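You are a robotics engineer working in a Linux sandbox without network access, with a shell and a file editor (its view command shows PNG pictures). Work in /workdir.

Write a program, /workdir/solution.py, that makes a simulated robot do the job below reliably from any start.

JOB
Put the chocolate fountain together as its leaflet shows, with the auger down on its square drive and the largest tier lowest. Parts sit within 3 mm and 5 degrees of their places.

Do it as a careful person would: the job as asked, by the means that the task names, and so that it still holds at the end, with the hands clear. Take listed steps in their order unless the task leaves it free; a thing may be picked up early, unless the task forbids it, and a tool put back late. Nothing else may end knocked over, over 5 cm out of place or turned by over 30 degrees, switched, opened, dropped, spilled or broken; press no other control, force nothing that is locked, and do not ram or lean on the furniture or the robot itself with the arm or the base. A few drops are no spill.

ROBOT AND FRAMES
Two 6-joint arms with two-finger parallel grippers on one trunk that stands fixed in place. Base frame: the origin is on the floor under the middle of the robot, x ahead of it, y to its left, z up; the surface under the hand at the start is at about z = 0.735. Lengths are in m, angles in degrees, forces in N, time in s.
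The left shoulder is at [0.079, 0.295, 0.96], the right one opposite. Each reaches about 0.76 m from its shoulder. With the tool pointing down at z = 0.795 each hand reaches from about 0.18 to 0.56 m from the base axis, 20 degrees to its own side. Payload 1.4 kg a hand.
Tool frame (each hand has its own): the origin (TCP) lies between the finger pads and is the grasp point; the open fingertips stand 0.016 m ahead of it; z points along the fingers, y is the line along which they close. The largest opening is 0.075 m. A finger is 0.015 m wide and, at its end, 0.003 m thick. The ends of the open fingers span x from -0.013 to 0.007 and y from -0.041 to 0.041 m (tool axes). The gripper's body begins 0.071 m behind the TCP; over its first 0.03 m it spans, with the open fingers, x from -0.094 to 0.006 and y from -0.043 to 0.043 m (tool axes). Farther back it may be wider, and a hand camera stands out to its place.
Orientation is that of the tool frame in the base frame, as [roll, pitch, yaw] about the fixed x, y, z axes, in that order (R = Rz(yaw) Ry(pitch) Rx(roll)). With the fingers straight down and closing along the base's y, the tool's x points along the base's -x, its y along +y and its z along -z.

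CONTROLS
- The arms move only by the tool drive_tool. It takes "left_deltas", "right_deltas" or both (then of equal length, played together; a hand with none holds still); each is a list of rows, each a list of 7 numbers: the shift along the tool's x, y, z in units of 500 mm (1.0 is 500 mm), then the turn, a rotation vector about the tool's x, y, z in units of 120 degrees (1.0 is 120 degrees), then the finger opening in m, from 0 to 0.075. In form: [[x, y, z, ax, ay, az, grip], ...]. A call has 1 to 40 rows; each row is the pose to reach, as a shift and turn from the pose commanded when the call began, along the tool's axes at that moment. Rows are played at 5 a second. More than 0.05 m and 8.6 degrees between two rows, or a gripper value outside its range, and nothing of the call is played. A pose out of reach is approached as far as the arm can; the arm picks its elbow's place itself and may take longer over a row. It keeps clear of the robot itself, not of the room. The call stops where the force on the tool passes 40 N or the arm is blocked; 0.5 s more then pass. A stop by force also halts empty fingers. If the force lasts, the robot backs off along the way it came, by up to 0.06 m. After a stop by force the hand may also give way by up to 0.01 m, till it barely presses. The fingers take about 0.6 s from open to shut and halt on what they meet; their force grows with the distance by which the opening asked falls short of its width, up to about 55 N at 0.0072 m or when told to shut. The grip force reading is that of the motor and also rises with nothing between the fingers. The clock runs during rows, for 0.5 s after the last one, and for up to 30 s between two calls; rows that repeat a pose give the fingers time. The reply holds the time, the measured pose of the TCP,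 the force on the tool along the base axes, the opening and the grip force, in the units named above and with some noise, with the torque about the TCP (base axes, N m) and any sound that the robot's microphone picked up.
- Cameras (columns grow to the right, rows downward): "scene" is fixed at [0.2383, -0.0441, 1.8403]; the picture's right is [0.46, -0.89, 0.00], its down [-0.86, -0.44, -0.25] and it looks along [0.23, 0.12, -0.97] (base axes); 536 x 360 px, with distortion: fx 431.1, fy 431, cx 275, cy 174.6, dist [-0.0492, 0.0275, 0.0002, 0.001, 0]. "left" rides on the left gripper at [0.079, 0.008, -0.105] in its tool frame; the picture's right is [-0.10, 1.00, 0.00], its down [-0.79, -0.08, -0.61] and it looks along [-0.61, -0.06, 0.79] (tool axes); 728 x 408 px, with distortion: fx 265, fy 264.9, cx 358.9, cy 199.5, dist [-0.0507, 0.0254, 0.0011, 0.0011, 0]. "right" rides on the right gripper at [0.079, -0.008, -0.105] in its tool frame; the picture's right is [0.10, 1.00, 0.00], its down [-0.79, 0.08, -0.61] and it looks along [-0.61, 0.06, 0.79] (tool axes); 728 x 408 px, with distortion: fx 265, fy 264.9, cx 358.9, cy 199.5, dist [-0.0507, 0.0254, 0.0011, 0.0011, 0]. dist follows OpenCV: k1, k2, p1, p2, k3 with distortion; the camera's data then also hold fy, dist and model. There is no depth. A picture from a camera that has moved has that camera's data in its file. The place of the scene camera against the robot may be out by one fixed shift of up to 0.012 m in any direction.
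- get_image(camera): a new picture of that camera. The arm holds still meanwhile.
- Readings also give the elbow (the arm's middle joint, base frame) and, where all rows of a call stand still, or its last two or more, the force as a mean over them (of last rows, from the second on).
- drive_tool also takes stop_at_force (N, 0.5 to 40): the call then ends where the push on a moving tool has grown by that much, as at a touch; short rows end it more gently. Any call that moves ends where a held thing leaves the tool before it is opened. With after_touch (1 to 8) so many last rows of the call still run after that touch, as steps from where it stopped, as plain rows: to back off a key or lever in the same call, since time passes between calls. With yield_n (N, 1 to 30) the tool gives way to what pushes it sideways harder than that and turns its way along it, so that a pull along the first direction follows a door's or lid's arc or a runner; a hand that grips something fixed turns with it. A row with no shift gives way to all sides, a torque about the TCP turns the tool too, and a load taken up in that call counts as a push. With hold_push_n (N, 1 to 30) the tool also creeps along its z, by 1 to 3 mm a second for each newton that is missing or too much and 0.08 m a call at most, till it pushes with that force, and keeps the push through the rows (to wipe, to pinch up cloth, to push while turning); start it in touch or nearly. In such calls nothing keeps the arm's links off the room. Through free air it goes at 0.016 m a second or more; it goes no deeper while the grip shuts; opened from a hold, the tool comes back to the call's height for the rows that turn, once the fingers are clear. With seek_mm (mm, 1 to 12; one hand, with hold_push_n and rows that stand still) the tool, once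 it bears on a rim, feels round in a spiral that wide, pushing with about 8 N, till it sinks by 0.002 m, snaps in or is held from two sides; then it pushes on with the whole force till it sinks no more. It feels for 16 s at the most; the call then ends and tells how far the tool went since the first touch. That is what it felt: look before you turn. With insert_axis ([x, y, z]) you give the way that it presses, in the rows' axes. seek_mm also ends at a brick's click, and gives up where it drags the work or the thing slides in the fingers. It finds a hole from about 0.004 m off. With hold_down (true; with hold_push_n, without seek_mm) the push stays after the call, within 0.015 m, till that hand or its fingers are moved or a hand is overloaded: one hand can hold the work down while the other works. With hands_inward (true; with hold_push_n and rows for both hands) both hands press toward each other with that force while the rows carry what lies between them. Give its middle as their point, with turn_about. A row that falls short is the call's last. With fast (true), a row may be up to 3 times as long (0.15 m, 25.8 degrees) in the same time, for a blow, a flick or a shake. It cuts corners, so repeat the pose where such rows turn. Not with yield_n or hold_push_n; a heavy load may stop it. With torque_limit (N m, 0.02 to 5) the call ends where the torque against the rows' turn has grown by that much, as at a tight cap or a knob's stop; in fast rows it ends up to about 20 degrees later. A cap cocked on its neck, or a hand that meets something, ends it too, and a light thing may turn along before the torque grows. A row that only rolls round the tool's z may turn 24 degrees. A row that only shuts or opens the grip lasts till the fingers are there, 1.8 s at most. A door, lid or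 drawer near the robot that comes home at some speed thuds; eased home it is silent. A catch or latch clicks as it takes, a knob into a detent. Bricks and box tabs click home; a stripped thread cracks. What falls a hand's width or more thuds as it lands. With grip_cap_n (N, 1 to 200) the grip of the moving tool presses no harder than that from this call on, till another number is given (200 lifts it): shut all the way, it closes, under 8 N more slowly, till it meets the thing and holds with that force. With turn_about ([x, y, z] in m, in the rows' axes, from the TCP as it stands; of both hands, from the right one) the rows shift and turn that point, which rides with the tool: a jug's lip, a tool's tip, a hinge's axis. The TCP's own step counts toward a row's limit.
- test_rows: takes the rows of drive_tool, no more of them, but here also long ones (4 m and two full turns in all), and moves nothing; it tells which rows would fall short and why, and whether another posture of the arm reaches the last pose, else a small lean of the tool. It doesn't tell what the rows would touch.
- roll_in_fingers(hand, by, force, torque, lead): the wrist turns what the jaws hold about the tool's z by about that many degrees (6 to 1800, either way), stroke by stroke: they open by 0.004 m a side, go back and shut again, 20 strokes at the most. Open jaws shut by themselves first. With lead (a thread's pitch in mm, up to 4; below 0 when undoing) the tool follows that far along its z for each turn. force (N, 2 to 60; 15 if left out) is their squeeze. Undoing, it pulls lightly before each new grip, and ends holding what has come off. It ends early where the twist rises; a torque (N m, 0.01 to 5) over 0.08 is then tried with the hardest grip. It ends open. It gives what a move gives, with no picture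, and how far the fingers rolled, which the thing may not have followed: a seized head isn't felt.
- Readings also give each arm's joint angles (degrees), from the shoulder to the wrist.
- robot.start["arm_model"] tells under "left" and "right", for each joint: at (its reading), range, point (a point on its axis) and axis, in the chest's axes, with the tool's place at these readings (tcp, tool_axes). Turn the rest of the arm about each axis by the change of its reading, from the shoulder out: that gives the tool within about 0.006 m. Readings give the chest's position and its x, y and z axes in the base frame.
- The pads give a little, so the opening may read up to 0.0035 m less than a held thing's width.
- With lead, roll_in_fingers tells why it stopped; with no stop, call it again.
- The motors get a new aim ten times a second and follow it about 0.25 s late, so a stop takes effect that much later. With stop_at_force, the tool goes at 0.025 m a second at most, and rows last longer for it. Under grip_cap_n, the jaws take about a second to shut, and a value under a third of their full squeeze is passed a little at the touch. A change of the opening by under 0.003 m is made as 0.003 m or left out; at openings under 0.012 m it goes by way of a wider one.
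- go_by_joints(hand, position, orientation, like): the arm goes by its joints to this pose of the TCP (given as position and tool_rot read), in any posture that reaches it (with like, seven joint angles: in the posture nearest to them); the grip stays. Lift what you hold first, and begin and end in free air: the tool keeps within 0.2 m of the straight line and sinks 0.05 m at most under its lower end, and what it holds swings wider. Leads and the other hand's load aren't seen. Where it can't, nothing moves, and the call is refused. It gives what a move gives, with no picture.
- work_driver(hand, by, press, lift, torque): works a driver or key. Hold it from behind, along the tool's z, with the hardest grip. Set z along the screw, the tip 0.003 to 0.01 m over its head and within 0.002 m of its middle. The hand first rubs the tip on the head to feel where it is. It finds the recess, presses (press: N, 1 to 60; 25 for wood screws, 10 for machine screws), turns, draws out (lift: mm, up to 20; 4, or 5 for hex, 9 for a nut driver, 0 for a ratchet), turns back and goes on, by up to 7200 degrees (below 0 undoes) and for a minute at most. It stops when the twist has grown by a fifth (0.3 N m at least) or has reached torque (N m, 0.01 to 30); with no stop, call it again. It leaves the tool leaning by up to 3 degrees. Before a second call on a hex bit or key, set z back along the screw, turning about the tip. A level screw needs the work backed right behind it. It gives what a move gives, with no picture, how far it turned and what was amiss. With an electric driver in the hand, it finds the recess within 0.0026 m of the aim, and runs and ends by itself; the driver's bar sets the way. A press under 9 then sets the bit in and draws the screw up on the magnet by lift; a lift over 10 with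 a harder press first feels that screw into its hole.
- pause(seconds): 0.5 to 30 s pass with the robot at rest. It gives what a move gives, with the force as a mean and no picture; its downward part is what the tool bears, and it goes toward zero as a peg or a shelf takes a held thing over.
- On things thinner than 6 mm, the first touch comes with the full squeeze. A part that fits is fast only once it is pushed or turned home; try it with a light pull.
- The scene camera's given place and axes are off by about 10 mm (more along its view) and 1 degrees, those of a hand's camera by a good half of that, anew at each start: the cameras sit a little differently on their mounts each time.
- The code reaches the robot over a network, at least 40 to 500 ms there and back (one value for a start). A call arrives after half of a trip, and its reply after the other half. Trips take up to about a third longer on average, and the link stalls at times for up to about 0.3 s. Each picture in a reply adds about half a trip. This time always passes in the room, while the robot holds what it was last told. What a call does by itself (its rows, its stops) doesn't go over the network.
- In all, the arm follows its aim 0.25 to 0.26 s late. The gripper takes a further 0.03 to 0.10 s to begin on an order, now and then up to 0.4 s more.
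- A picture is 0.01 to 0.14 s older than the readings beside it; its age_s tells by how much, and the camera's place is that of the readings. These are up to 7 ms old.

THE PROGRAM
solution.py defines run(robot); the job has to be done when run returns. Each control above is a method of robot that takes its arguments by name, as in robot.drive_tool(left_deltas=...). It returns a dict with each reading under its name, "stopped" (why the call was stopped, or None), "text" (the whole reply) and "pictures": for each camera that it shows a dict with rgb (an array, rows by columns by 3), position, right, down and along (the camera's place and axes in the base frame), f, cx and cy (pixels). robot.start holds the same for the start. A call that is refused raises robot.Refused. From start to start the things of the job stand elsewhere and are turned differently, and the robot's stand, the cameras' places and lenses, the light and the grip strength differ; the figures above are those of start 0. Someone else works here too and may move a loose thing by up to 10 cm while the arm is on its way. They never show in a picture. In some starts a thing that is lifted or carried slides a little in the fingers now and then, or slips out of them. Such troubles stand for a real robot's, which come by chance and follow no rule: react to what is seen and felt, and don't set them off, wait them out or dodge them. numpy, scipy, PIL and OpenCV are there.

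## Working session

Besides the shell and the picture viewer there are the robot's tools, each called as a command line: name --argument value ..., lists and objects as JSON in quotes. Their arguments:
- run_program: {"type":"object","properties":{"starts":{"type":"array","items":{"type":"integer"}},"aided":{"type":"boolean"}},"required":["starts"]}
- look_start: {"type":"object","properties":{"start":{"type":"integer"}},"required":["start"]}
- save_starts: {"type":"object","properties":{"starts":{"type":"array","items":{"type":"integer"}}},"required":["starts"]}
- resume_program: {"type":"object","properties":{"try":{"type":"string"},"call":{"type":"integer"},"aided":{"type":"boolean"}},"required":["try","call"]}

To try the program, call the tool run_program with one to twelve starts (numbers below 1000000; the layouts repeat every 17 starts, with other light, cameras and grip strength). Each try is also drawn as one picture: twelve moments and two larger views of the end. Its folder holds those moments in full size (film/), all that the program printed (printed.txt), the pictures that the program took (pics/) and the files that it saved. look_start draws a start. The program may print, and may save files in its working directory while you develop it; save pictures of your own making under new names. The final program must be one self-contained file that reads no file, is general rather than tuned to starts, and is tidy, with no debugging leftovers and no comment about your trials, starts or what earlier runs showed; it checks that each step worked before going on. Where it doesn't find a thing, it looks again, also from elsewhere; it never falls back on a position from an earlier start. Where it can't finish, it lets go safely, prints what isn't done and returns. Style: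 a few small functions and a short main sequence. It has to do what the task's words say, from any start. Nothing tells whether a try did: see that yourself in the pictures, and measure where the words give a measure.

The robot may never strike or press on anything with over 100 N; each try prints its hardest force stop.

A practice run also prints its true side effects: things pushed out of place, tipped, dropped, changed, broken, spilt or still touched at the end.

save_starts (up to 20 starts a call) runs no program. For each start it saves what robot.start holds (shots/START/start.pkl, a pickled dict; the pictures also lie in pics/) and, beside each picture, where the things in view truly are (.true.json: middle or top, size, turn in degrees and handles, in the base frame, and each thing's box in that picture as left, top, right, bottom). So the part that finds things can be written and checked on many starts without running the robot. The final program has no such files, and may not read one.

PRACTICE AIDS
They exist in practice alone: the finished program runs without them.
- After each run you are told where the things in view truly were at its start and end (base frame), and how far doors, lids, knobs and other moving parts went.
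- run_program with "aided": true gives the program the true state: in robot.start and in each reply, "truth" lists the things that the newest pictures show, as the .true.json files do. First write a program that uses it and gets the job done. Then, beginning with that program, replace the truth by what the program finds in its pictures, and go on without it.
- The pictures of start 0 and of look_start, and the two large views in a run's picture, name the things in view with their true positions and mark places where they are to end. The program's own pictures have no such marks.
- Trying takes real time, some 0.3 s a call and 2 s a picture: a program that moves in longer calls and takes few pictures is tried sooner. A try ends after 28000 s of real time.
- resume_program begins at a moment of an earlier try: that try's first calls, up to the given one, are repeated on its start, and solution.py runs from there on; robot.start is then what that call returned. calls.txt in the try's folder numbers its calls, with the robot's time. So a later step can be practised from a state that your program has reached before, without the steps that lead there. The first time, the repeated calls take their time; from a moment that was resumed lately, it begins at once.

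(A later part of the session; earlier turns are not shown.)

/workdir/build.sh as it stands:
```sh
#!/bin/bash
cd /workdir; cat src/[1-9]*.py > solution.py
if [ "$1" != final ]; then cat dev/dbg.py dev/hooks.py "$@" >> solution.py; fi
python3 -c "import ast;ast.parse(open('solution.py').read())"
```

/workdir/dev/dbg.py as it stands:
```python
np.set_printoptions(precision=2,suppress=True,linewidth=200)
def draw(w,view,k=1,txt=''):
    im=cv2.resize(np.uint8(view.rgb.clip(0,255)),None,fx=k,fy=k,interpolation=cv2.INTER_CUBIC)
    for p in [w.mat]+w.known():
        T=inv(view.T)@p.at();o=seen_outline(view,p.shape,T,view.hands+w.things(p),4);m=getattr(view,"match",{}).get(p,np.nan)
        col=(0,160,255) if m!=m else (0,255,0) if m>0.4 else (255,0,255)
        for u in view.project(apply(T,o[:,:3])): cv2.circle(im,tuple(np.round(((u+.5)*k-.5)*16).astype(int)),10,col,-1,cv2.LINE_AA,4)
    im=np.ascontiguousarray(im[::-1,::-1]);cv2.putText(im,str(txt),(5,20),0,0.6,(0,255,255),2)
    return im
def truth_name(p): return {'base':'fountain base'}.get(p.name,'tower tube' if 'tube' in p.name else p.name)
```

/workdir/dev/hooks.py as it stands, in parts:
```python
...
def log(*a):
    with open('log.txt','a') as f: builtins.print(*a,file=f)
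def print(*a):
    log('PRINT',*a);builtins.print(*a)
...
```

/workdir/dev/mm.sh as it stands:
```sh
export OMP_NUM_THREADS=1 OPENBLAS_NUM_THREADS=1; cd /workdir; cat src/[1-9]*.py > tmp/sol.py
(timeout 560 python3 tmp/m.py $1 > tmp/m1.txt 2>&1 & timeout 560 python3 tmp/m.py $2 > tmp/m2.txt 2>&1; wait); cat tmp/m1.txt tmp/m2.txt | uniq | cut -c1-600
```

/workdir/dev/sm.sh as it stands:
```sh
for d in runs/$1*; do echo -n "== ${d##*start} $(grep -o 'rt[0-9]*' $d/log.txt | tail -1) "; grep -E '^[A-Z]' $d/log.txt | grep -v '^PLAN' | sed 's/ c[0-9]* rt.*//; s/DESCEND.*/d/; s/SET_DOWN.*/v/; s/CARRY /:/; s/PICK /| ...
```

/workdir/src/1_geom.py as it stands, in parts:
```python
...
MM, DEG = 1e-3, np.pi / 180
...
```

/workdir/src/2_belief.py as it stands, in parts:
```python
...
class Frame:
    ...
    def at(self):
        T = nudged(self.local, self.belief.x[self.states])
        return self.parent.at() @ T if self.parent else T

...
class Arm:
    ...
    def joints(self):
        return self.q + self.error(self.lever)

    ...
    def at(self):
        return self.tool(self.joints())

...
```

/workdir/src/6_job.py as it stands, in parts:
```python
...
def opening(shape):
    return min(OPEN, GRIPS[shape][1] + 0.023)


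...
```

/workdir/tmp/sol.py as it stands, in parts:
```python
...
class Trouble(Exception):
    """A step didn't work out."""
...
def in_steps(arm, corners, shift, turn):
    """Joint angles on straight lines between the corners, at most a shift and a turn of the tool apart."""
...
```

```bash
cd /workdir && cat > dev/exp3.py <<'E'
DROPS={'auger':2,'lower tube':1,'large tier':1};LAST='middle tube';RNG=[None];ARMED={}
_drive3=drive
def drive(world,arm,corners,pace=0.035):
    p=arm.held
    if RNG[0] is None: RNG[0]=np.random.default_rng(int(world.robot.start['pictures']['scene']['rgb'].sum()))
    if p and DROPS.get(p.name) and len(corners):
        if p.name not in ARMED: ARMED[p.name]=RNG[0].uniform()<0.35
        if ARMED[p.name] or pace==0.028:
            path=in_steps(arm,[arm.joints(),*corners],0.01,3*DEG);k=max(1,int(len(path)*(RNG[0].uniform(0.4,0.9) if ARMED[p.name] else RNG[0].uniform(0.05,0.5))))
            _drive3(world,arm,path[:k],pace);log('DROP',p.name,p.at()[:3,3].round(3));DROPS[p.name]-=1;del ARMED[p.name]
            arm.held=None;p.known=False;arm.grip=opening(p.shape);_drive3(world,arm,path[k:k+2][-1:],pace)
            raise Trouble('it slipped out of the fingers')
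    return _drive3(world,arm,corners,pace)
_persist=persist
def persist(world,part,done,patience):
    return not(done is seated and part.name==LAST) and _persist(world,part,done,patience)
_run=run
def run(robot):
    try: _run(robot)
    except Exception: log(traceback.format_exc());builtins.print('CRASH')
E
bash dev/mm.sh "3 7" "16 2"; ./build.sh dev/exp3.py
```

```text
3 [] crown r30 c2.0 STAGE[ 0.4  -0.16][0. 0. 1.]; crown r30 c0.9 STAGE[ 0.42 -0.12][0. 0. 1.]; basin l30 c2.8; auger l30 c1.3; lower l60 c2.2; large r60 c2.7; middl l70 c3.0; mediu r40 c1.8; upper l40 c1.5; small r30 c2.0; crown r40 c1.8;The fountain is complete.
 | 67s calls 264 rows 2248
7 [] lower r35 c2.7 STAGE[ 0.46 -0.14][0. 0. 1.]; lower r35 cinf STAGE[ 0.46 -0.07][0. 0. 1.]; basin l15 c2.9; auger l30 c1.3; lower r60 c2.7; large r60 c2.8; middl l40 c1.6; mediu r40 c1.8; upper l35 c1.7; small r35 c1.9; crown r40 c1.8;The fountain is complete.
 | 58s calls 263 rows 2276
16 [] basin l55 c3.1; auger r35 c1.4; lower l70 c3.5; large r60 c3.7; middl r40 c1.4; mediu r40 c1.6; upper r45 c1.3; small r48 c1.4; crown r40 c1.7;The fountain is complete.
 | 42s calls 249 rows 2213
2 [] basin l15 c2.8; auger l30 c1.3; lower r60 c2.7; large r60 c2.8; middl l40 c3.9; mediu r40 c1.8; upper l40 c1.5; small r40 c1.9; crown r40 c1.9;The fountain is complete.
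 | 44s calls 242 rows 2081
```

run_program --starts '[85,86,87,90,91,93,96,83]' --aided true

```text
start 85: the program ran to its end; ended at 663 s after 220 calls; force stops 0; side effects: none; picture: runs/018_start85/film.png
truly, at the start (base frame, m): fountain base middle [0.53, 0.081, 0.787], turned -91.0 degrees; tower tube middle [0.489, 0.283, 0.777], turned -163.0 degrees; basin middle [0.571, 0.432, 0.763], turned 11.0 degrees; tower tube middle [0.564, 0.289, 0.777], turned 94.0 degrees; auger middle [0.562, 0.205, 0.833], turned -91.0 degrees; medium tier middle [0.363, 0.029, 0.763], turned 93.0 degrees; large tier middle [0.563, -0.281, 0.763], turned 157.0 degrees; tower tube middle [0.416, 0.204, 0.777], turned -156.0 degrees; crown middle [0.399, -0.199, 0.759], turned -15.0 degrees; small tier middle [0.374, -0.295, 0.763], turned 19.0 degrees; fountain board middle [0.47, 0.082, 0.753], turned -91.0 degrees
truly, at the end (base frame, m): fountain base middle [0.53, 0.081, 0.787], turned -91.0 degrees; tower tube middle [0.489, 0.283, 0.777], turned -163.0 degrees; basin middle [0.531, 0.081, 0.813], turned -70.0 degrees; tower tube middle [0.564, 0.289, 0.777], turned 94.0 degrees; auger middle [0.531, 0.2, 0.846], turned -91.0 degrees; medium tier middle [0.363, 0.029, 0.763], turned 93.0 degrees; large tier middle [0.563, -0.281, 0.763], turned 157.0 degrees; tower tube middle [0.416, 0.204, 0.777], turned -156.0 degrees; crown middle [0.399, -0.199, 0.759], turned -15.0 degrees; small tier middle [0.374, -0.295, 0.763], turned 19.0 degrees
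auger: it slipped out of the fingers
auger: it is no longer where it was
auger: it is no longer where it was
auger: it or the base isn't to be seen
auger: it is no longer where it was
auger: it is no longer where it was
auger: no grip was found
auger: no grip was found
Not done: auger, lower tube, large tier, middle tube, medium tier, upper tube, small tier, crown

start 86: the program ran to its end; ended at 397 s after 131 calls; force stops 0; side effects: none; picture: runs/018_start86/film.png
truly, at the start (base frame, m): fountain base middle [0.433, 0.007, 0.787], turned -89.0 degrees; tower tube middle [0.257, 0.284, 0.777], turned 150.0 degrees; basin middle [0.433, 0.378, 0.763], turned -82.0 degrees; tower tube middle [0.296, 0.148, 0.777], turned 5.0 degrees; auger middle [0.462, 0.132, 0.833], turned -89.0 degrees; medium tier middle [0.307, -0.147, 0.763], turned -21.0 degrees; large tier middle [0.535, -0.308, 0.763], turned 70.0 degrees; tower tube middle [0.45, 0.239, 0.777], turned 173.0 degrees; crown middle [0.437, -0.134, 0.759], turned 166.0 degrees; small tier middle [0.391, -0.29, 0.763], turned -104.0 degrees; fountain board middle [0.373, 0.006, 0.753], turned -89.0 degrees; fountain leaflet middle [0.699, 0.061, 0.868], turned -102.0 degrees
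truly, at the end (base frame, m): fountain base middle [0.433, 0.007, 0.787], turned -89.0 degrees; tower tube middle [0.257, 0.284, 0.777], turned 150.0 degrees; basin middle [0.434, 0.007, 0.813], turned -163.0 degrees; tower tube middle [0.296, 0.147, 0.777], turned 5.0 degrees; auger middle [0.594, 0.099, 0.747], turned 164.0 degrees; medium tier middle [0.307, -0.147, 0.763], turned -21.0 degrees; large tier middle [0.535, -0.308, 0.763], turned 70.0 degrees; tower tube middle [0.45, 0.239, 0.777], turned 173.0 degrees; crown middle [0.437, -0.134, 0.759], turned 166.0 degrees; small tier middle [0.391, -0.29, 0.763], turned -104.0 degrees
auger: it slipped out of the fingers
auger: the fingers missed it
auger: no grip was found
auger: no grip was found
auger: no grip was found
auger: no grip was found
auger: no grip was found
auger: no grip was found
auger: no grip was found
Not done: auger, lower tube, large tier, middle tube, medium tier, upper tube, small tier, crown

start 87: the program ran to its end; ended at 252 s after 97 calls; force stops 0; side effects: none; picture: runs/018_start87/film.png
truly, at the start (base frame, m): fountain base middle [0.386, 0.03, 0.787], turned -90.0 degrees; tower tube middle [0.222, 0.17, 0.777], turned 77.0 degrees; basin middle [0.387, 0.305, 0.763], turned -90.0 degrees; tower tube middle [0.193, 0.051, 0.777], turned -19.0 degrees; auger middle [0.416, 0.155, 0.833], turned -90.0 degrees; medium tier middle [0.289, -0.156, 0.763], turned -91.0 degrees; large tier middle [0.399, -0.308, 0.763], turned -18.0 degrees; tower tube middle [0.34, 0.146, 0.777], turned 142.0 degrees; crown middle [0.39, -0.163, 0.759], turned -15.0 degrees; small tier middle [0.259, -0.27, 0.763], turned -90.0 degrees; fountain board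 middle [0.326, 0.03, 0.753], turned -90.0 degrees; fountain leaflet middle [0.622, 0.017, 0.868], turned -85.0 degrees
truly, at the end (base frame, m): fountain base middle [0.386, 0.03, 0.787], turned -90.0 degrees; tower tube middle [0.222, 0.17, 0.777], turned 77.0 degrees; basin middle [0.386, 0.029, 0.813], turned 150.0 degrees; tower tube middle [0.193, 0.051, 0.777], turned -19.0 degrees; auger middle [0.416, 0.133, 0.847], turned -90.0 degrees; medium tier middle [0.289, -0.156, 0.763], turned -91.0 degrees; large tier middle [0.399, -0.308, 0.763], turned -18.0 degrees; tower tube middle [0.34, 0.146, 0.777], turned 142.0 degrees; crown middle [0.39, -0.163, 0.759], turned -15.0 degrees; small tier middle [0.259, -0.27, 0.763], turned -90.0 degrees
auger: it slipped out of the fingers
auger: no grip was found
auger: no grip was found
auger: no grip was found
auger: no grip was found
auger: no grip was found
auger: no grip was found
auger: no grip was found
auger: no grip was found
Not done: auger, lower tube, large tier, middle tube, medium tier, upper tube, small tier, crown

start 90: the program ran to its end; ended at 1061 s after 528 calls; force stops 0; side effects: none; picture: runs/018_start90/film.png
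truly, at the start (base frame, m): fountain base middle [0.435, -0.125, 0.787], turned -90.0 degrees; tower tube middle [0.308, 0.016, 0.777], turned 119.0 degrees; basin middle [0.446, 0.183, 0.763], turned -7.0 degrees; tower tube middle [0.261, -0.093, 0.777], turned -40.0 degrees; auger middle [0.465, 0.0, 0.833], turned -90.0 degrees; medium tier middle [0.325, -0.295, 0.763], turned -90.0 degrees; large tier middle [0.528, -0.467, 0.76], turned 77.0 degrees; tower tube middle [0.238, 0.046, 0.777], turned 92.0 degrees; crown middle [0.28, -0.179, 0.759], turned 55.0 degrees; small tier middle [0.31, -0.425, 0.763], turned -90.0 degrees; fountain board middle [0.375, -0.125, 0.753], turned -90.0 degrees; fountain leaflet middle [0.679, -0.087, 0.868], turned -87.0 degrees
truly, at the end (base frame, m): fountain base middle [0.435, -0.125, 0.787], turned -90.0 degrees; tower tube middle [0.308, 0.016, 0.777], turned 120.0 degrees; basin middle [0.435, -0.125, 0.813], turned -46.0 degrees; tower tube middle [0.261, -0.093, 0.777], turned -40.0 degrees; auger middle [0.435, -0.125, 0.895], turned -86.0 degrees; medium tier middle [0.325, -0.295, 0.763], turned -90.0 degrees; large tier middle [0.529, -0.468, 0.76], turned 77.0 degrees; tower tube middle [0.238, 0.046, 0.777], turned 92.0 degrees; crown middle [0.28, -0.179, 0.759], turned 55.0 degrees; small tier middle [0.31, -0.425, 0.763], turned -90.0 degrees
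auger: it slipped out of the fingers
auger: it or the base isn't to be seen
auger: it slipped out of the fingers
Not done: auger, lower tube, large tier, middle tube, medium tier, upper tube, small tier, crown

start 91: the program ran to its end; ended at 249 s after 97 calls; force stops 0; side effects: none; picture: runs/018_start91/film.png
truly, at the start (base frame, m): fountain base middle [0.406, 0.012, 0.787], turned -170.0 degrees; tower tube middle [0.381, 0.342, 0.777], turned -11.0 degrees; basin middle [0.535, 0.25, 0.763], turned -90.0 degrees; tower tube middle [0.39, 0.212, 0.777], turned -90.0 degrees; auger middle [0.565, 0.1, 0.833], turned -90.0 degrees; medium tier middle [0.411, -0.183, 0.763], turned 162.0 degrees; large tier middle [0.558, -0.363, 0.763], turned -147.0 degrees; tower tube middle [0.36, 0.135, 0.777], turned -73.0 degrees; crown middle [0.539, -0.137, 0.759], turned 170.0 degrees; small tier middle [0.41, -0.325, 0.763], turned -90.0 degrees; fountain board middle [0.475, -0.025, 0.753], turned -90.0 degrees
truly, at the end (base frame, m): fountain base middle [0.406, 0.012, 0.787], turned -170.0 degrees; tower tube middle [0.381, 0.342, 0.777], turned -11.0 degrees; basin middle [0.406, 0.012, 0.813], turned -139.0 degrees; tower tube middle [0.39, 0.212, 0.777], turned -90.0 degrees; auger middle [0.6, 0.097, 0.776], turned -155.0 degrees; medium tier middle [0.411, -0.183, 0.763], turned 162.0 degrees; large tier middle [0.558, -0.363, 0.763], turned -147.0 degrees; tower tube middle [0.36, 0.135, 0.777], turned -73.0 degrees; crown middle [0.539, -0.137, 0.759], turned 170.0 degrees; small tier middle [0.41, -0.325, 0.763], turned -90.0 degrees
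auger: it slipped out of the fingers
auger: no grip was found
auger: no grip was found
auger: no grip was found
auger: no grip was found
auger: no grip was found
auger: no grip was found
auger: no grip was found
auger: no grip was found
Not done: auger, lower tube, large tier, middle tube, medium tier, upper tube, small tier, crown

start 93: the program ran to its end; ended at 680 s after 332 calls; force stops 0; side effects: none; picture: runs/018_start93/film.png
truly, at the start (base frame, m): fountain base middle [0.535, 0.025, 0.787], turned -90.0 degrees; tower tube middle [0.367, 0.263, 0.777], turned -46.0 degrees; basin middle [0.533, 0.352, 0.763], turned -88.0 degrees; tower tube middle [0.457, 0.184, 0.777], turned -72.0 degrees; auger middle [0.565, 0.15, 0.833], turned -90.0 degrees; medium tier middle [0.393, -0.093, 0.763], turned -88.0 degrees; large tier middle [0.618, -0.305, 0.763], turned -169.0 degrees; tower tube middle [0.373, 0.348, 0.777], turned 178.0 degrees; crown middle [0.518, -0.108, 0.759], turned -166.0 degrees; small tier middle [0.434, -0.303, 0.763], turned -14.0 degrees; fountain board middle [0.475, 0.025, 0.753], turned -90.0 degrees
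truly, at the end (base frame, m): fountain base middle [0.535, 0.025, 0.787], turned -90.0 degrees; tower tube middle [0.535, 0.026, 0.849], turned 118.0 degrees; basin middle [0.535, 0.026, 0.813], turned -166.0 degrees; tower tube middle [0.457, 0.184, 0.777], turned -72.0 degrees; auger middle [0.535, 0.025, 0.895], turned -90.0 degrees; medium tier middle [0.393, -0.093, 0.763], turned -88.0 degrees; large tier middle [0.535, 0.026, 0.853], turned -167.0 degrees; tower tube middle [0.373, 0.348, 0.777], turned 178.0 degrees; crown middle [0.518, -0.108, 0.759], turned -166.0 degrees; small tier middle [0.434, -0.303, 0.763], turned -14.0 degrees
auger: it slipped out of the fingers
auger: it slipped out of the fingers
lower tube: it slipped out of the fingers
large tier: it slipped out of the fingers
Not done: middle tube, medium tier, upper tube, small tier, crown

start 96: the program ran to its end; ended at 305 s after 121 calls; force stops 0; side effects: none; picture: runs/018_start96/film.png
truly, at the start (base frame, m): fountain base middle [0.435, 0.025, 0.787], turned -90.0 degrees; tower tube middle [0.365, 0.244, 0.777], turned -118.0 degrees; basin middle [0.415, 0.415, 0.761], turned -5.0 degrees; tower tube middle [0.281, 0.098, 0.777], turned 112.0 degrees; auger middle [0.465, 0.15, 0.833], turned -90.0 degrees; medium tier middle [0.476, -0.279, 0.763], turned 103.0 degrees; large tier middle [0.328, -0.333, 0.763], turned 169.0 degrees; tower tube middle [0.289, 0.279, 0.777], turned 84.0 degrees; crown middle [0.411, -0.119, 0.759], turned 14.0 degrees; small tier middle [0.265, -0.033, 0.763], turned -164.0 degrees; fountain board middle [0.375, 0.025, 0.753], turned -90.0 degrees; fountain leaflet middle [0.673, 0.019, 0.868], turned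 -92.0 degrees
truly, at the end (base frame, m): fountain base middle [0.435, 0.025, 0.787], turned -90.0 degrees; tower tube middle [0.365, 0.244, 0.777], turned -118.0 degrees; basin middle [0.435, 0.025, 0.813], turned -84.0 degrees; tower tube middle [0.281, 0.098, 0.777], turned 112.0 degrees; auger middle [0.516, 0.1, 0.767], turned -154.0 degrees; medium tier middle [0.476, -0.279, 0.763], turned 103.0 degrees; large tier middle [0.328, -0.333, 0.763], turned 169.0 degrees; tower tube middle [0.289, 0.279, 0.777], turned 84.0 degrees; crown middle [0.411, -0.119, 0.759], turned 14.0 degrees; small tier middle [0.265, -0.033, 0.763], turned -164.0 degrees
auger: it slipped out of the fingers
auger: it or the base isn't to be seen
auger: no grip was found
auger: no grip was found
auger: no grip was found
auger: no grip was found
auger: no grip was found
auger: no grip was found
auger: no grip was found
Not done: auger, lower tube, large tier, middle tube, medium tier, upper tube, small tier, crown

start 83: the program ran to its end; ended at 346 s after 127 calls; force stops 0; side effects: none; picture: runs/018_start83/film.png
truly, at the start (base frame, m): fountain base middle [0.485, -0.025, 0.787], turned -90.0 degrees; tower tube middle [0.46, 0.093, 0.777], turned -46.0 degrees; basin middle [0.552, 0.301, 0.763], turned -93.0 degrees; tower tube middle [0.288, 0.035, 0.777], turned 69.0 degrees; auger middle [0.515, 0.1, 0.833], turned -90.0 degrees; medium tier middle [0.333, -0.248, 0.763], turned 127.0 degrees; large tier middle [0.563, -0.34, 0.763], turned 91.0 degrees; tower tube middle [0.296, 0.182, 0.777], turned -126.0 degrees; crown middle [0.49, -0.177, 0.759], turned -79.0 degrees; small tier middle [0.352, -0.081, 0.763], turned -92.0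 degrees; fountain board middle [0.425, -0.025, 0.753], turned -90.0 degrees; fountain leaflet middle [0.717, -0.04, 0.868], turned -88.0 degrees
truly, at the end (base frame, m): fountain base middle [0.485, -0.025, 0.787], turned -90.0 degrees; tower tube middle [0.46, 0.093, 0.777], turned -46.0 degrees; basin middle [0.485, -0.024, 0.813], turned -163.0 degrees; tower tube middle [0.288, 0.035, 0.777], turned 69.0 degrees; auger middle [0.572, 0.031, 0.766], turned -164.0 degrees; medium tier middle [0.333, -0.248, 0.763], turned 127.0 degrees; large tier middle [0.563, -0.34, 0.763], turned 91.0 degrees; tower tube middle [0.296, 0.182, 0.777], turned -126.0 degrees; crown middle [0.49, -0.177, 0.759], turned -79.0 degrees; small tier middle [0.352, -0.081, 0.763], turned -92.0 degrees
auger: it slipped out of the fingers
auger: it is no longer where it was
auger: no grip was found
auger: no grip was found
auger: no grip was found
auger: no grip was found
auger: no grip was found
auger: no grip was found
auger: no grip was found
Not done: auger, lower tube, large tier, middle tube, medium tier, upper tube, small tier, crown
```

```bash
cd /workdir && bash dev/sm.sh 018 | cut -c1-600; grep -A12 Traceback runs/018*/log.txt | tail -30
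```

```text
== 83 rt691 S | basin l:dd M | auger l DROP auger [0.51 0.1  0.87] !slip S | auger !gone S | auger !no grip was found | auger !no grip was found | auger !no grip was found | auger !no grip was found | auger !no grip was found | auger !no grip was found | auger !no grip was found W PRINT Not done: auger, lower, large, middle tube, medium tier, upper tube, small tier, crown 
== 85 rt1126 S | basin l:dd M | auger DROP auger [0.58 0.21 0.78] !slip S | auger !gone S | auger !gone S !unseen S | auger !gone S | auger !gone S | auger !no grip was found | auger !no grip was found W PRINT Not done: auger, lower, large, middle tube, medium tier, upper tube, small tier, crown 
== 86 rt790 S | basin l:dd M | auger DROP auger [0.46 0.13 0.78] !slip S | auger !the fingers missed it S | auger !no grip was found | auger !no grip was found | auger !no grip was found | auger !no grip was found | auger !no grip was found | auger !no grip was found | auger !no grip was found W PRINT Not done: auger, lower, large, middle tube, medium tier, upper tube, small tier, crown 
== 87 rt603 S | basin l:dd M | auger l DROP auger [0.41 0.16 0.82] !slip S | auger !no grip was found | auger !no grip was found | auger !no grip was found | auger !no grip was found | auger !no grip was found | auger !no grip was found | auger !no grip was found | auger !no grip was found W PRINT Not done: auger, lower, large, middle tube, medium tier, upper tube, small tier, crown 
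== 90 rt2547 S | basin l:dd M | auger DROP auger [0.47 0.01 0.8 ] !slip S !unseen S | auger r DROP auger [ 0.47 -0.04  0.88] !slip S | auger l:dddd | auger:d | auger:d | auger:d | auger:d | auger:d | auger:d | auger:d | auger:d | auger:d | auger:d | auger:d | auger:d | auger:d | auger:d W PRINT Not done: auger, lower, large, middle tube, medium tier, upper tube, small tier, crown 
== 91 rt570 S | basin l:dd M | auger l DROP auger [0.48 0.05 0.86] !slip S | auger !no grip was found | auger !no grip was found | auger !no grip was found | auger !no grip was found | auger !no grip was found | auger !no grip was found | auger !no grip was found | auger !no grip was found W PRINT Not done: auger, lower, large, middle tube, medium tier, upper tube, small tier, crown 
== 93 rt1398 S | basin l:dd M | auger DROP auger [0.56 0.15 0.76] !slip S | auger DROP auger [0.56 0.15 0.76] !slip S | auger l:d | lower l DROP lower [0.42 0.17 0.9 ] !slip S | lower l:dddd | large DROP large [ 0.61 -0.3   0.78] !slip S | large r:dd W PRINT Not done: middle, medium, upper tube, small tier, crown 
== 96 rt652 S | basin l:dd M | auger l DROP auger [0.47 0.15 0.85] !slip S !unseen S | auger !no grip was found | auger !no grip was found | auger !no grip was found | auger !no grip was found | auger !no grip was found | auger !no grip was found | auger !no grip was found W PRINT Not done: auger, lower, large, middle tube, medium tier, upper tube, small tier, crown 
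```

```bash
cd /workdir && wc -l src/*.py && cat src/1_geom.py src/2_belief.py
```

```text
  181 src/1_geom.py
  213 src/2_belief.py
  220 src/3_vision.py
  220 src/4_world.py
  169 src/5_motion.py
  408 src/6_job.py
 1411 total
"""Puts the chocolate fountain together with two arms, guided by the hand cameras.

A Kalman filter holds the errors of both arms and cameras and the poses of all parts. Every
picture updates it by fitting the known outlines to the edges that the picture shows.
"""
from itertools import product

import cv2
import numpy as np
from numpy.linalg import inv, norm
from scipy.linalg import block_diag
from scipy.ndimage import map_coordinates, maximum_filter
from scipy.spatial import ConvexHull, KDTree
from scipy.spatial.transform import Rotation

MM, DEG = 1e-3, np.pi / 180
UP = np.array([0, 0, 1.0])
TABLE, BOARD = 0.735, 0.747
MAT = np.array([0.1566, 0.3717])
OPEN = 0.075
RANDOM = np.random.default_rng(0)


# ---------------------------------------------------------------- geometry

def pose(shift=(0, 0, 0), turn=(0, 0, 0)):
    T = np.eye(4)
    T[:3, :3], T[:3, 3] = cv2.Rodrigues(np.array(turn, float))[0], shift
    return T


def nudged(T, d):
    return T @ pose(d[:3], d[3:])


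def offset(A, B):
    """Shift and rotation vector that lead from pose A to pose B, in the axes of A."""
    T = inv(A) @ B
    return np.concatenate([T[:3, 3], Rotation.from_matrix(T[:3, :3]).as_rotvec()])


def apply(T, points):
    return points @ T[:3, :3].T + T[:3, 3]


def unit(v):
    return v / (norm(v, axis=-1, keepdims=True) + 1e-12)


def best_of(options):
    """The option that begins with the highest score."""
    return max(options, key=lambda option: option[0])


def spread(xy, z, tilt, yaw):
    """Standard deviations of a pose, from mm and degrees."""
    return np.array([xy * MM, xy * MM, z * MM, tilt * DEG, tilt * DEG, yaw * DEG])


def ring(radius, angle, height):
    return np.column_stack(np.broadcast_arrays(radius * np.cos(angle), radius * np.sin(angle), height))


def along(line, step):
    """Evenly spaced points on a polyline, each with its direction (rows of six)."""
    run = np.r_[0, np.cumsum(norm(np.diff(line, axis=0), axis=1))]
    at = np.arange(step / 2, run[-1], step)
    i = np.searchsorted(run, at) - 1
    way = unit(line[i + 1] - line[i])
    return np.c_[line[i] + way * (at - run[i])[:, None], way]


class Convex:
    """The convex hull of some corners (mm)."""

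    def __init__(self, corners):
        self.corners = np.array(list(corners)) * MM
        hull = ConvexHull(self.corners)
        self.planes = np.unique(hull.equations.round(5), axis=0)
        self.cloud = np.vstack([self.corners] + [along(self.corners[s], 0.04)[:, :3] for s in hull.simplices])

    def heights(self, points):
        return points @ self.planes[:, :3].T + self.planes[:, 3]

    def distance(self, T, points):
        """About the least distance to some points, which T takes into the hull's frame."""
        planes = self.planes @ T
        return (planes[:, :3] @ points.T + planes[:, 3:]).max(0).min()

    def hides(self, eye, points):
        start, end = self.heights(eye) - 1.5 * MM, self.heights(points) - 1.5 * MM
        t = start / (start - end + 1e-12)
        return np.where(start > end, t, 0).max(1, initial=0) < np.where(start < end, t, 1).min(1, initial=1)


def box(*spans):
    return Convex(product(*spans))


class Lines:
    """A shape that is known by some polylines (mm)."""

    def __init__(self, *lines):
        self.lines = [np.array(line) * MM for line in lines]

    def outline(self, eye, step):
        return np.vstack([np.zeros((0, 6))] + [along(line, step) for line in self.lines])


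class Turned(Lines):
    """A solid of revolution; its corners are (radius, height, is sharp) in mm, outside first."""

    def __init__(self, corners, *lines):
        super().__init__(*lines)
        corners = np.array(corners, float)
        self.at, self.sharp = corners[:, :2] * MM, corners[:, 2] > 0
        self.run = np.roll(self.at, -1, 0) - self.at
        self.radius, self.height = self.at.max(0)
        rings = np.vstack([self.at, along(self.at, 0.012)[:, :2]])
        self.cloud = np.vstack([ring(r, np.arange(0, 2 * np.pi, 0.008 / (r + 0.001)), z) for r, z in rings]
                               + [super().outline(None, 0.006)[:, :3]])
        self.hull = Convex(np.vstack([ring(max(self.radius, 0.012), np.arange(12) * np.pi / 6, z)
                                      for z in (0, self.height)]) / MM)

    def hides(self, eye, points):
        """Whether the solid cuts the line of sight to each point."""
        ray, (r, z), (dr, dz) = eye - points, self.at.T, self.run.T + 1e-6
        r0, r1 = r + dr / dz * (points[:, 2:] - z), dr / dz * ray[:, 2:]
        a = (ray[:, :2] ** 2).sum(1)[:, None] - r1 * r1 + 1e-15
        b = (ray[:, :2] * points[:, :2]).sum(1)[:, None] - r0 * r1
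        disc = b * b - a * ((points[:, :2] ** 2).sum(1)[:, None] - r0 * r0)
        t = (np.multiply.outer([-1, 1], np.sqrt(abs(disc))) - b) / a
        u = (points[:, 2:] + t * ray[:, 2:] - z) / dz
        return ((disc > 0) & (t * norm(ray, axis=1)[:, None] > 1.5 * MM) & (t < 1) & (u >= 0) & (u <= 1)).any((0, 2))

    def outline(self, eye, step):
        """The rims and silhouettes that are seen from eye."""
        far, bearing = np.hypot(*eye[:2]), np.arctan2(eye[1], eye[0])
        normal = unit(self.run[:, ::-1] * [1, -1])
        level = normal[:, 0] * self.at[:, 0] - normal[:, 1] * (eye[2] - self.at[:, 1])
        found = [super().outline(eye, step)]
        for i, ((r, z), (dr, dz)) in enumerate(zip(self.at, self.run)):
            t = np.linspace(0, 2 * np.pi, int(2 * np.pi * r / step), endpoint=False)
            before, after = (normal[j, 0] * far * np.cos(t - bearing) > level[j] for j in (i - 1, i))
            t = t[before | after if self.sharp[i] else before != after]
            found.append(np.c_[ring(r, t, z), ring(1, t + np.pi / 2, 0)])
            if abs(level[i]) < abs(normal[i, 0] * far):
                for t in bearing + np.array([-1, 1]) * np.arccos(level[i] / (normal[i, 0] * far)):
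                    found.append(along(ring(np.array([r, r + dr]), t, [z, z + dz]), step))
        found = np.vstack(found)
        return found[~self.hides(eye, found[:, :3])]


def tier(r):
    d = r - 22
    return Turned([(r - 2, 0, 0), (r, 0.5, 1), (r - 0.09 * d, 7.8, 0), (r - 0.3 * d, 13.1, 0), (r - 0.6 * d, 16.7, 0),
                   (21, 18.2, 1), (21, 32, 1), (16.7, 32, 1), (16.7, 18.2, 1), (r - 0.4 * d, 11, 0)])


SQUARE = np.array([(1, 1, 1), (-1, 1, 1), (-1, -1, 1), (1, -1, 1), (1, 1, 1)])
BASE = Turned([(0, 0, 0), (67, 1.5, 0), (71.6, 7.7, 0), (65.7, 47, 0), (63, 50, 0), (12.4, 50, 1), (12.4, 58.2, 0),
               (10.4, 62, 0), (0, 62, 0)])
BASIN = Turned([(12.8, 0, 1), (61, 0, 0), (81.4, 24.9, 0), (86, 26.7, 0), (86, 28, 1), (80.9, 27.7, 1), (57, 3, 0),
                (20, 3, 0), (20, 22, 1), (16, 22, 0), (16, 28.5, 0), (13.7, 31.9, 0), (12.8, 32, 1)])
FLIGHT = np.arange(30, 150, 0.7)
AUGER = Turned([(0, 0, 0), (9, 0, 1), (9, 22, 1), (4.7, 22, 0), (4.7, 171, 0), (3.7, 172, 0), (0, 172, 0)],
               ring(12, (FLIGHT - 34.6) / 22 * 2 * np.pi, FLIGHT))
TUBE = Turned([(16.8, 0, 1), (20.2, 0, 1), (20.2, 36, 1), (16.2, 36, 0), (16.2, 57.1, 0), (14.6, 59.7, 0),
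               (13, 60, 1), (13, 10, 1), (16.8, 10, 0)])
CROWN = Turned([(16.8, 0, 1), (20, 0, 1), (20, 14, 0), (27.9, 24, 1), (25, 24, 0), (16, 13, 0), (13.1, 12.9, 1),
                (13.1, 10, 0), (16.8, 10, 0)])
LARGE, MEDIUM, SMALL = tier(62), tier(50), tier(38.1)
MAT_EDGE = Lines(SQUARE * np.r_[MAT / MM, 0])
SHELF = box((-200, 165), (-436, 436), (792, 861))
SHELF_EDGES = Lines([(100, -434, 858), (163, -434, 858), (163, 434, 858), (100, 434, 858)],
                    [(163, -434, 794), (163, 434, 794)])
FINGER_EDGE = np.array([(-33.3, 0.8, -17.9), (-7.1, 0, 13.9), (4.8, 0.1, 14.9), (5.5, 2.6, 14.6), (5.2, 7.5, -11.8),
                        (5.4, 18.7, -39.3)])
OPEN_FINGERS = Lines(*((FINGER_EDGE + (0, 37.5, 0)) * (1, side, 1) for side in (1, -1)))


# ---------------------------------------------------------------- what is known

class Belief:
    """Kalman filter over the small errors of all frames."""

    def __init__(self):
        self.x, self.P = np.zeros(0), np.zeros((0, 0))

    def add(self, sd):
        self.x, self.P = np.r_[self.x, 0 * sd], block_diag(self.P, np.diag(sd ** 2))
        return np.arange(len(self.x) - len(sd), len(self.x))

    def blur(self, states, sd, keep=1.0):
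        keep = np.broadcast_to(keep, len(states))
        self.x[states] *= keep
        self.P[states] *= keep[:, None]
        self.P[:, states] *= keep
        self.P[states, states] += sd ** 2

    def between(self, a, b):
        """The pose of frame b in frame a, and its derivative by the states."""
        T, H = inv(a.at()) @ b.at(), np.zeros((6, len(self.x)))
        for i in a.depends() ^ b.depends():
            self.x[i] += 1e-6
            D = inv(a.at() @ T) @ b.at()
            self.x[i] -= 1e-6
            H[:, i] = D[[0, 1, 2, 2, 0, 1], [3, 3, 3, 1, 2, 0]] / 1e-6
        return T, H

    def learn(self, a, b, seen, info, pull):
        """Takes in that b was seen from a at a pose, with the fit's curvature and slope there."""
        before = self.x.copy()
        for _ in range(4):
            T, H = self.between(a, b)
            gain = self.P @ H.T @ inv(np.eye(6) + info @ H @ self.P @ H.T)
            step = before + gain @ (info @ (offset(T, seen) + H @ (self.x - before)) + pull) - self.x
            self.x += step
            if abs(step).max() < 0.01:
                break
        self.P -= gain @ info @ H @ self.P
        self.P = (self.P + self.P.T) / 2


class Frame:
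    """A pose in a parent frame (None for the room), with six states for its error."""

    def __init__(self, belief, parent, local, sd):
        self.belief, self.parent, self.local, self.states = belief, parent, local, belief.add(sd)

    def at(self):
        T = nudged(self.local, self.belief.x[self.states])
        return self.parent.at() @ T if self.parent else T

    def depends(self):
        return set(self.states) | (self.parent.depends() if self.parent else set())

    def put(self, parent, T, sd):
        self.parent, self.local = parent, inv(parent.at()) @ T if parent else T
        self.belief.blur(self.states, sd, 0.0)

    def doubt(self, xy, z, tilt=0.0, yaw=0.0, pivot=0.0):
        """The covariance of all states for a shift (mm) of this frame and a turn (degrees) about a height."""
        root = np.diag(spread(xy, z, tilt, yaw))
        root[[0, 1], [4, 3]] = np.array([-1, 1]) * pivot * tilt * DEG
        root = np.eye(len(self.belief.x))[:, self.states] @ root
        return root @ root.T


class Part(Frame):
    """A thing of the job; level is the height of its foot in the finished fountain."""

    def __init__(self, belief, name, shape, colour, level, weight):
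        super().__init__(belief, None, pose(), np.zeros(6))
        self.name, self.shape, self.colour, self.level, self.weight = name, shape, colour, level * MM, weight
        self.known = self.placed = False
        self.pivot, self.misses = 0.0, 0

    def wobble(self, xy, z, turn):
        """The doubt from a shift, and a turn about the height at which it is held or about its foot."""
        return self.doubt(xy, z, turn, turn * (self.shape is AUGER), self.pivot)

    def loosen(self, xy, z, turn):
        self.belief.P += self.wobble(xy, z, turn)

    def take(self, arm, height):
        arm.held, self.pivot = self, height
        self.put(arm, self.at(), spread(0.5, 0.5, 0.5, 0))
        self.loosen(1.2, 1.2, 2)

    def leave(self, T):
        self.parent.held, self.pivot, fall = None, 0.0, abs(self.at() - T)[2, 3] / MM
        self.put(None, T, spread(1, 1 + 0.6 * fall, 1.5, 3 * (self.shape is AUGER)))

    def jumps(self, eye):
        """The sudden moves to reckon with where it doesn't match the picture of an arm's camera."""
        if isinstance(self.parent, Arm):
            return self.wobble(1.5, 2, 3), self.wobble(4, 6, 10)
        if self.shape is AUGER:
            return self.wobble(1, 1, 3),
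        pushed = (self.parent or self).doubt(5, 0.2) + eye.root.doubt(1.5, 1.5)
        return (pushed,) if self.placed else (pushed, pushed + self.wobble(0, 5, 9))


LINKS = np.array([(0, 0, 0), (20, 0, 0), (0, 0, 264), (-60, 0, 245), (0, 0, 74), (0, 0, 166.1), (44.2, 0, 0)]) * MM
LIMITS = np.array([(-148, 173), (-88, 118), (26, 175), (-88, 88), (2, 178), (-118, 118)]) * DEG
PLAY = np.array([0.15, 0.08, 0.08, 0.15, 0.15, 0.15])
STIFFNESS = np.array([80, 80, 80, 10, 10, 10])
MOUNTS = {"left": pose((0.0785, 0.0078, -0.1048), (-0.4965, -0.5473, 1.6018)),
          "right": pose((0.0793, -0.0081, -0.1045), (-0.5336, -0.4836, 1.4155))}
FINGER = [np.array([(-7, 0, 14), (-7, 2.6, 14), (5.5, 0, 15), (5.5, 2.6, 15),
                    (-30, 0, -14), (-30, 8, -14), (5.5, 0, -14), (5.5, 8, -14)]),
          np.array([(-30, 0, -14), (-30, 8, -14), (5.5, 0, -14), (5.5, 8, -14), (5.5, 19, -39), (5.5, 24, -62),
                    (-88, 0, -66), (-88, 24, -66), *product((-90, 5.5), (0, 24), (-74,))])]
FINGERS = [(side, Convex(piece * (1, side, 1))) for piece in FINGER for side in (1, -1)]
LIMBS = [(6, box((-94, 6), (-46, 46), (-100, -71))), (6, box((-92, 6), (-46, 46), (-71, -59))),
         (4, box((-33, 33), (-33, 33), (-33, 66))),
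         (3, box((-95, 32), (-42, 42), (-32, 104))), (2, box((-90, 10), (-38, 38), (-35, 245))),
         (1, box((-45, 45), (-50, 50), (0, 300)))]
CAMERA = box((-14, 14), (-14, 14), (-27, -2))


class Arm:
    """An arm's true pose: its joint readings plus learnt offsets, sag and play."""

    def __init__(self, belief, side):
        self.belief, self.side, self.sign = belief, side, 1 if side == "left" else -1
        self.axes = np.array([(0, 0, -self.sign), *[(0, 1, 0)] * 3, (-self.sign, 0, 0), (0, 0, -self.sign), (0, 0, 0)])
        self.root = Frame(belief, None, pose((0.06, 0.3 * self.sign, 0.96)), spread(10, 10, 1.2, 1))
        self.offsets = belief.add(np.array([1, 1, 1, 4, 4, 4]) * DEG)
        self.sag = belief.add(np.array([0, 1.2, 1.5, 3, 5, 3, 0, 1.2, 1.2, 0.25, 0.2, 0.2]) * DEG)
        self.play = belief.add(np.zeros(6))
        self.camera = Frame(belief, self, MOUNTS[side], spread(7, 7, 0.4, 0.4))
        self.q, self.gap, self.held = np.zeros(6), OPEN, None
        self.aim, self.lead, self.grip = None, np.zeros(3), OPEN

    def read(self, reply):
        q = np.delete(reply[self.side + "_joint angles"], 2) * DEG
        moved = np.maximum(abs(q - self.q) / DEG - 0.11, 0)
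        keep = np.exp(-moved / [0.4, 20, 20, 20, 20, 20] - moved.max() / 60 - 0.03)
        self.belief.blur(self.play, np.sqrt(1 - keep ** 2) * PLAY * DEG, keep)
        self.q, self.gap, self.lever = q, reply[self.side + "_finger_gap"], self.levers(q)
        if self.aim is None:
            self.aim = q

    def chain(self, q, root):
        """The frames of the six joints and the tool."""
        frames = [root]
        for link, axis, angle in zip(LINKS, self.axes, [*q[:4], q[4] - np.pi / 2, q[5], 0]):
            frames.append(frames[-1] @ pose(link, axis * angle))
        return frames[1:]

    def levers(self, q, point=(-0.035, 0, -0.09)):
        """The lever of the hand's weight about each joint; then the links' own, and the side of the wrist's play."""
        frames = self.chain(q, pose())
        weight = apply(frames[6], np.array(point))
        hand = np.array([F[:3, :3] @ axis @ np.cross(UP, weight - F[:3, 3]) for F, axis in zip(frames, self.axes[:6])])
        return np.array([hand, [0, *-np.diff(hand[1:4]), *np.tanh(hand[3:] / (0.03, 0.01, 0.005))]])

    def error(self, levers):
        x = self.belief.x
        return x[self.offsets] + x[self.play] + (x[self.sag].reshape(2, 6) * levers).sum(0)

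    def droop(self, q):
        """By how much the true angles come to rest beyond commanded ones."""
        levers = self.levers(q)
        return self.error(levers) + (self.held.weight if self.held else 0) * levers[0] / STIFFNESS

    def pressing(self, q, depth):
        """The pose, lower by a depth, toward which the soft arm presses straight down if it is held up at q."""
        lever = self.levers(q, (0, 0, 0))[0]
        return self.tool(q + depth * lever / STIFFNESS / (lever ** 2 / STIFFNESS).sum())

    def joints(self):
        return self.q + self.error(self.lever)

    def tool(self, q):
        return self.chain(q, self.root.at())[6]

    def at(self):
        return self.tool(self.joints())

    def depends(self):
        return {*self.offsets, *self.sag, *self.play, *self.root.states}

    def solve(self, T):
        """True joint angles that put the tool at T, or None."""
        T = inv(self.root.at()) @ T
        wrist, x, z = apply(T, -LINKS[5] - LINKS[6]), T[:3, 0], T[:3, 2]
        out = unit(wrist * (1, 1, 0))
        pitch = np.arctan2(z @ out, z[2]) % (2 * np.pi)
        r, h = wrist @ out - 0.02 - 0.074 * np.sin(pitch), wrist[2] - 0.074 * np.cos(pitch)
        upper, fore = norm(LINKS[2:4], axis=1)
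        bend = np.arccos(np.clip((r * r + h * h - upper ** 2 - fore ** 2) / (2 * upper * fore), -1, 1))
        shoulder = np.arctan2(r, h) - np.arctan2(fore * np.sin(bend), upper + fore * np.cos(bend))
        elbow = bend + np.arctan2(60, 245)
        flat = np.cos(pitch) * out - np.sin(pitch) * UP
        q = np.array([-self.sign * np.arctan2(out[1], out[0]), shoulder, elbow, pitch - shoulder - elbow,
                      np.pi / 2 + self.sign * np.arcsin(np.clip(z[1] * out[0] - z[0] * out[1], -1, 1)),
                      -self.sign * np.arctan2(-flat @ T[:3, 1], flat @ x)])
        return q if self.room(q) > 2 * DEG else None

    def room(self, q):
        """How far the nearest joint is from its limit."""
        q = q - self.belief.x[self.offsets]
        return min((q - LIMITS[:, 0]).min(), (LIMITS[:, 1] - q).min())

    def bodies(self, q, gap):
        """(pose, shape) of the fingertips, the rest of the fingers, the camera and the limbs."""
        frames = self.chain(q, self.root.at())
        return ([(frames[6] @ pose((0, side * gap / 2, 0)), shape) for side, shape in FINGERS]
                + [(frames[6] @ self.camera.local, CAMERA)] + [(frames[i], shape) for i, shape in LIMBS])
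```

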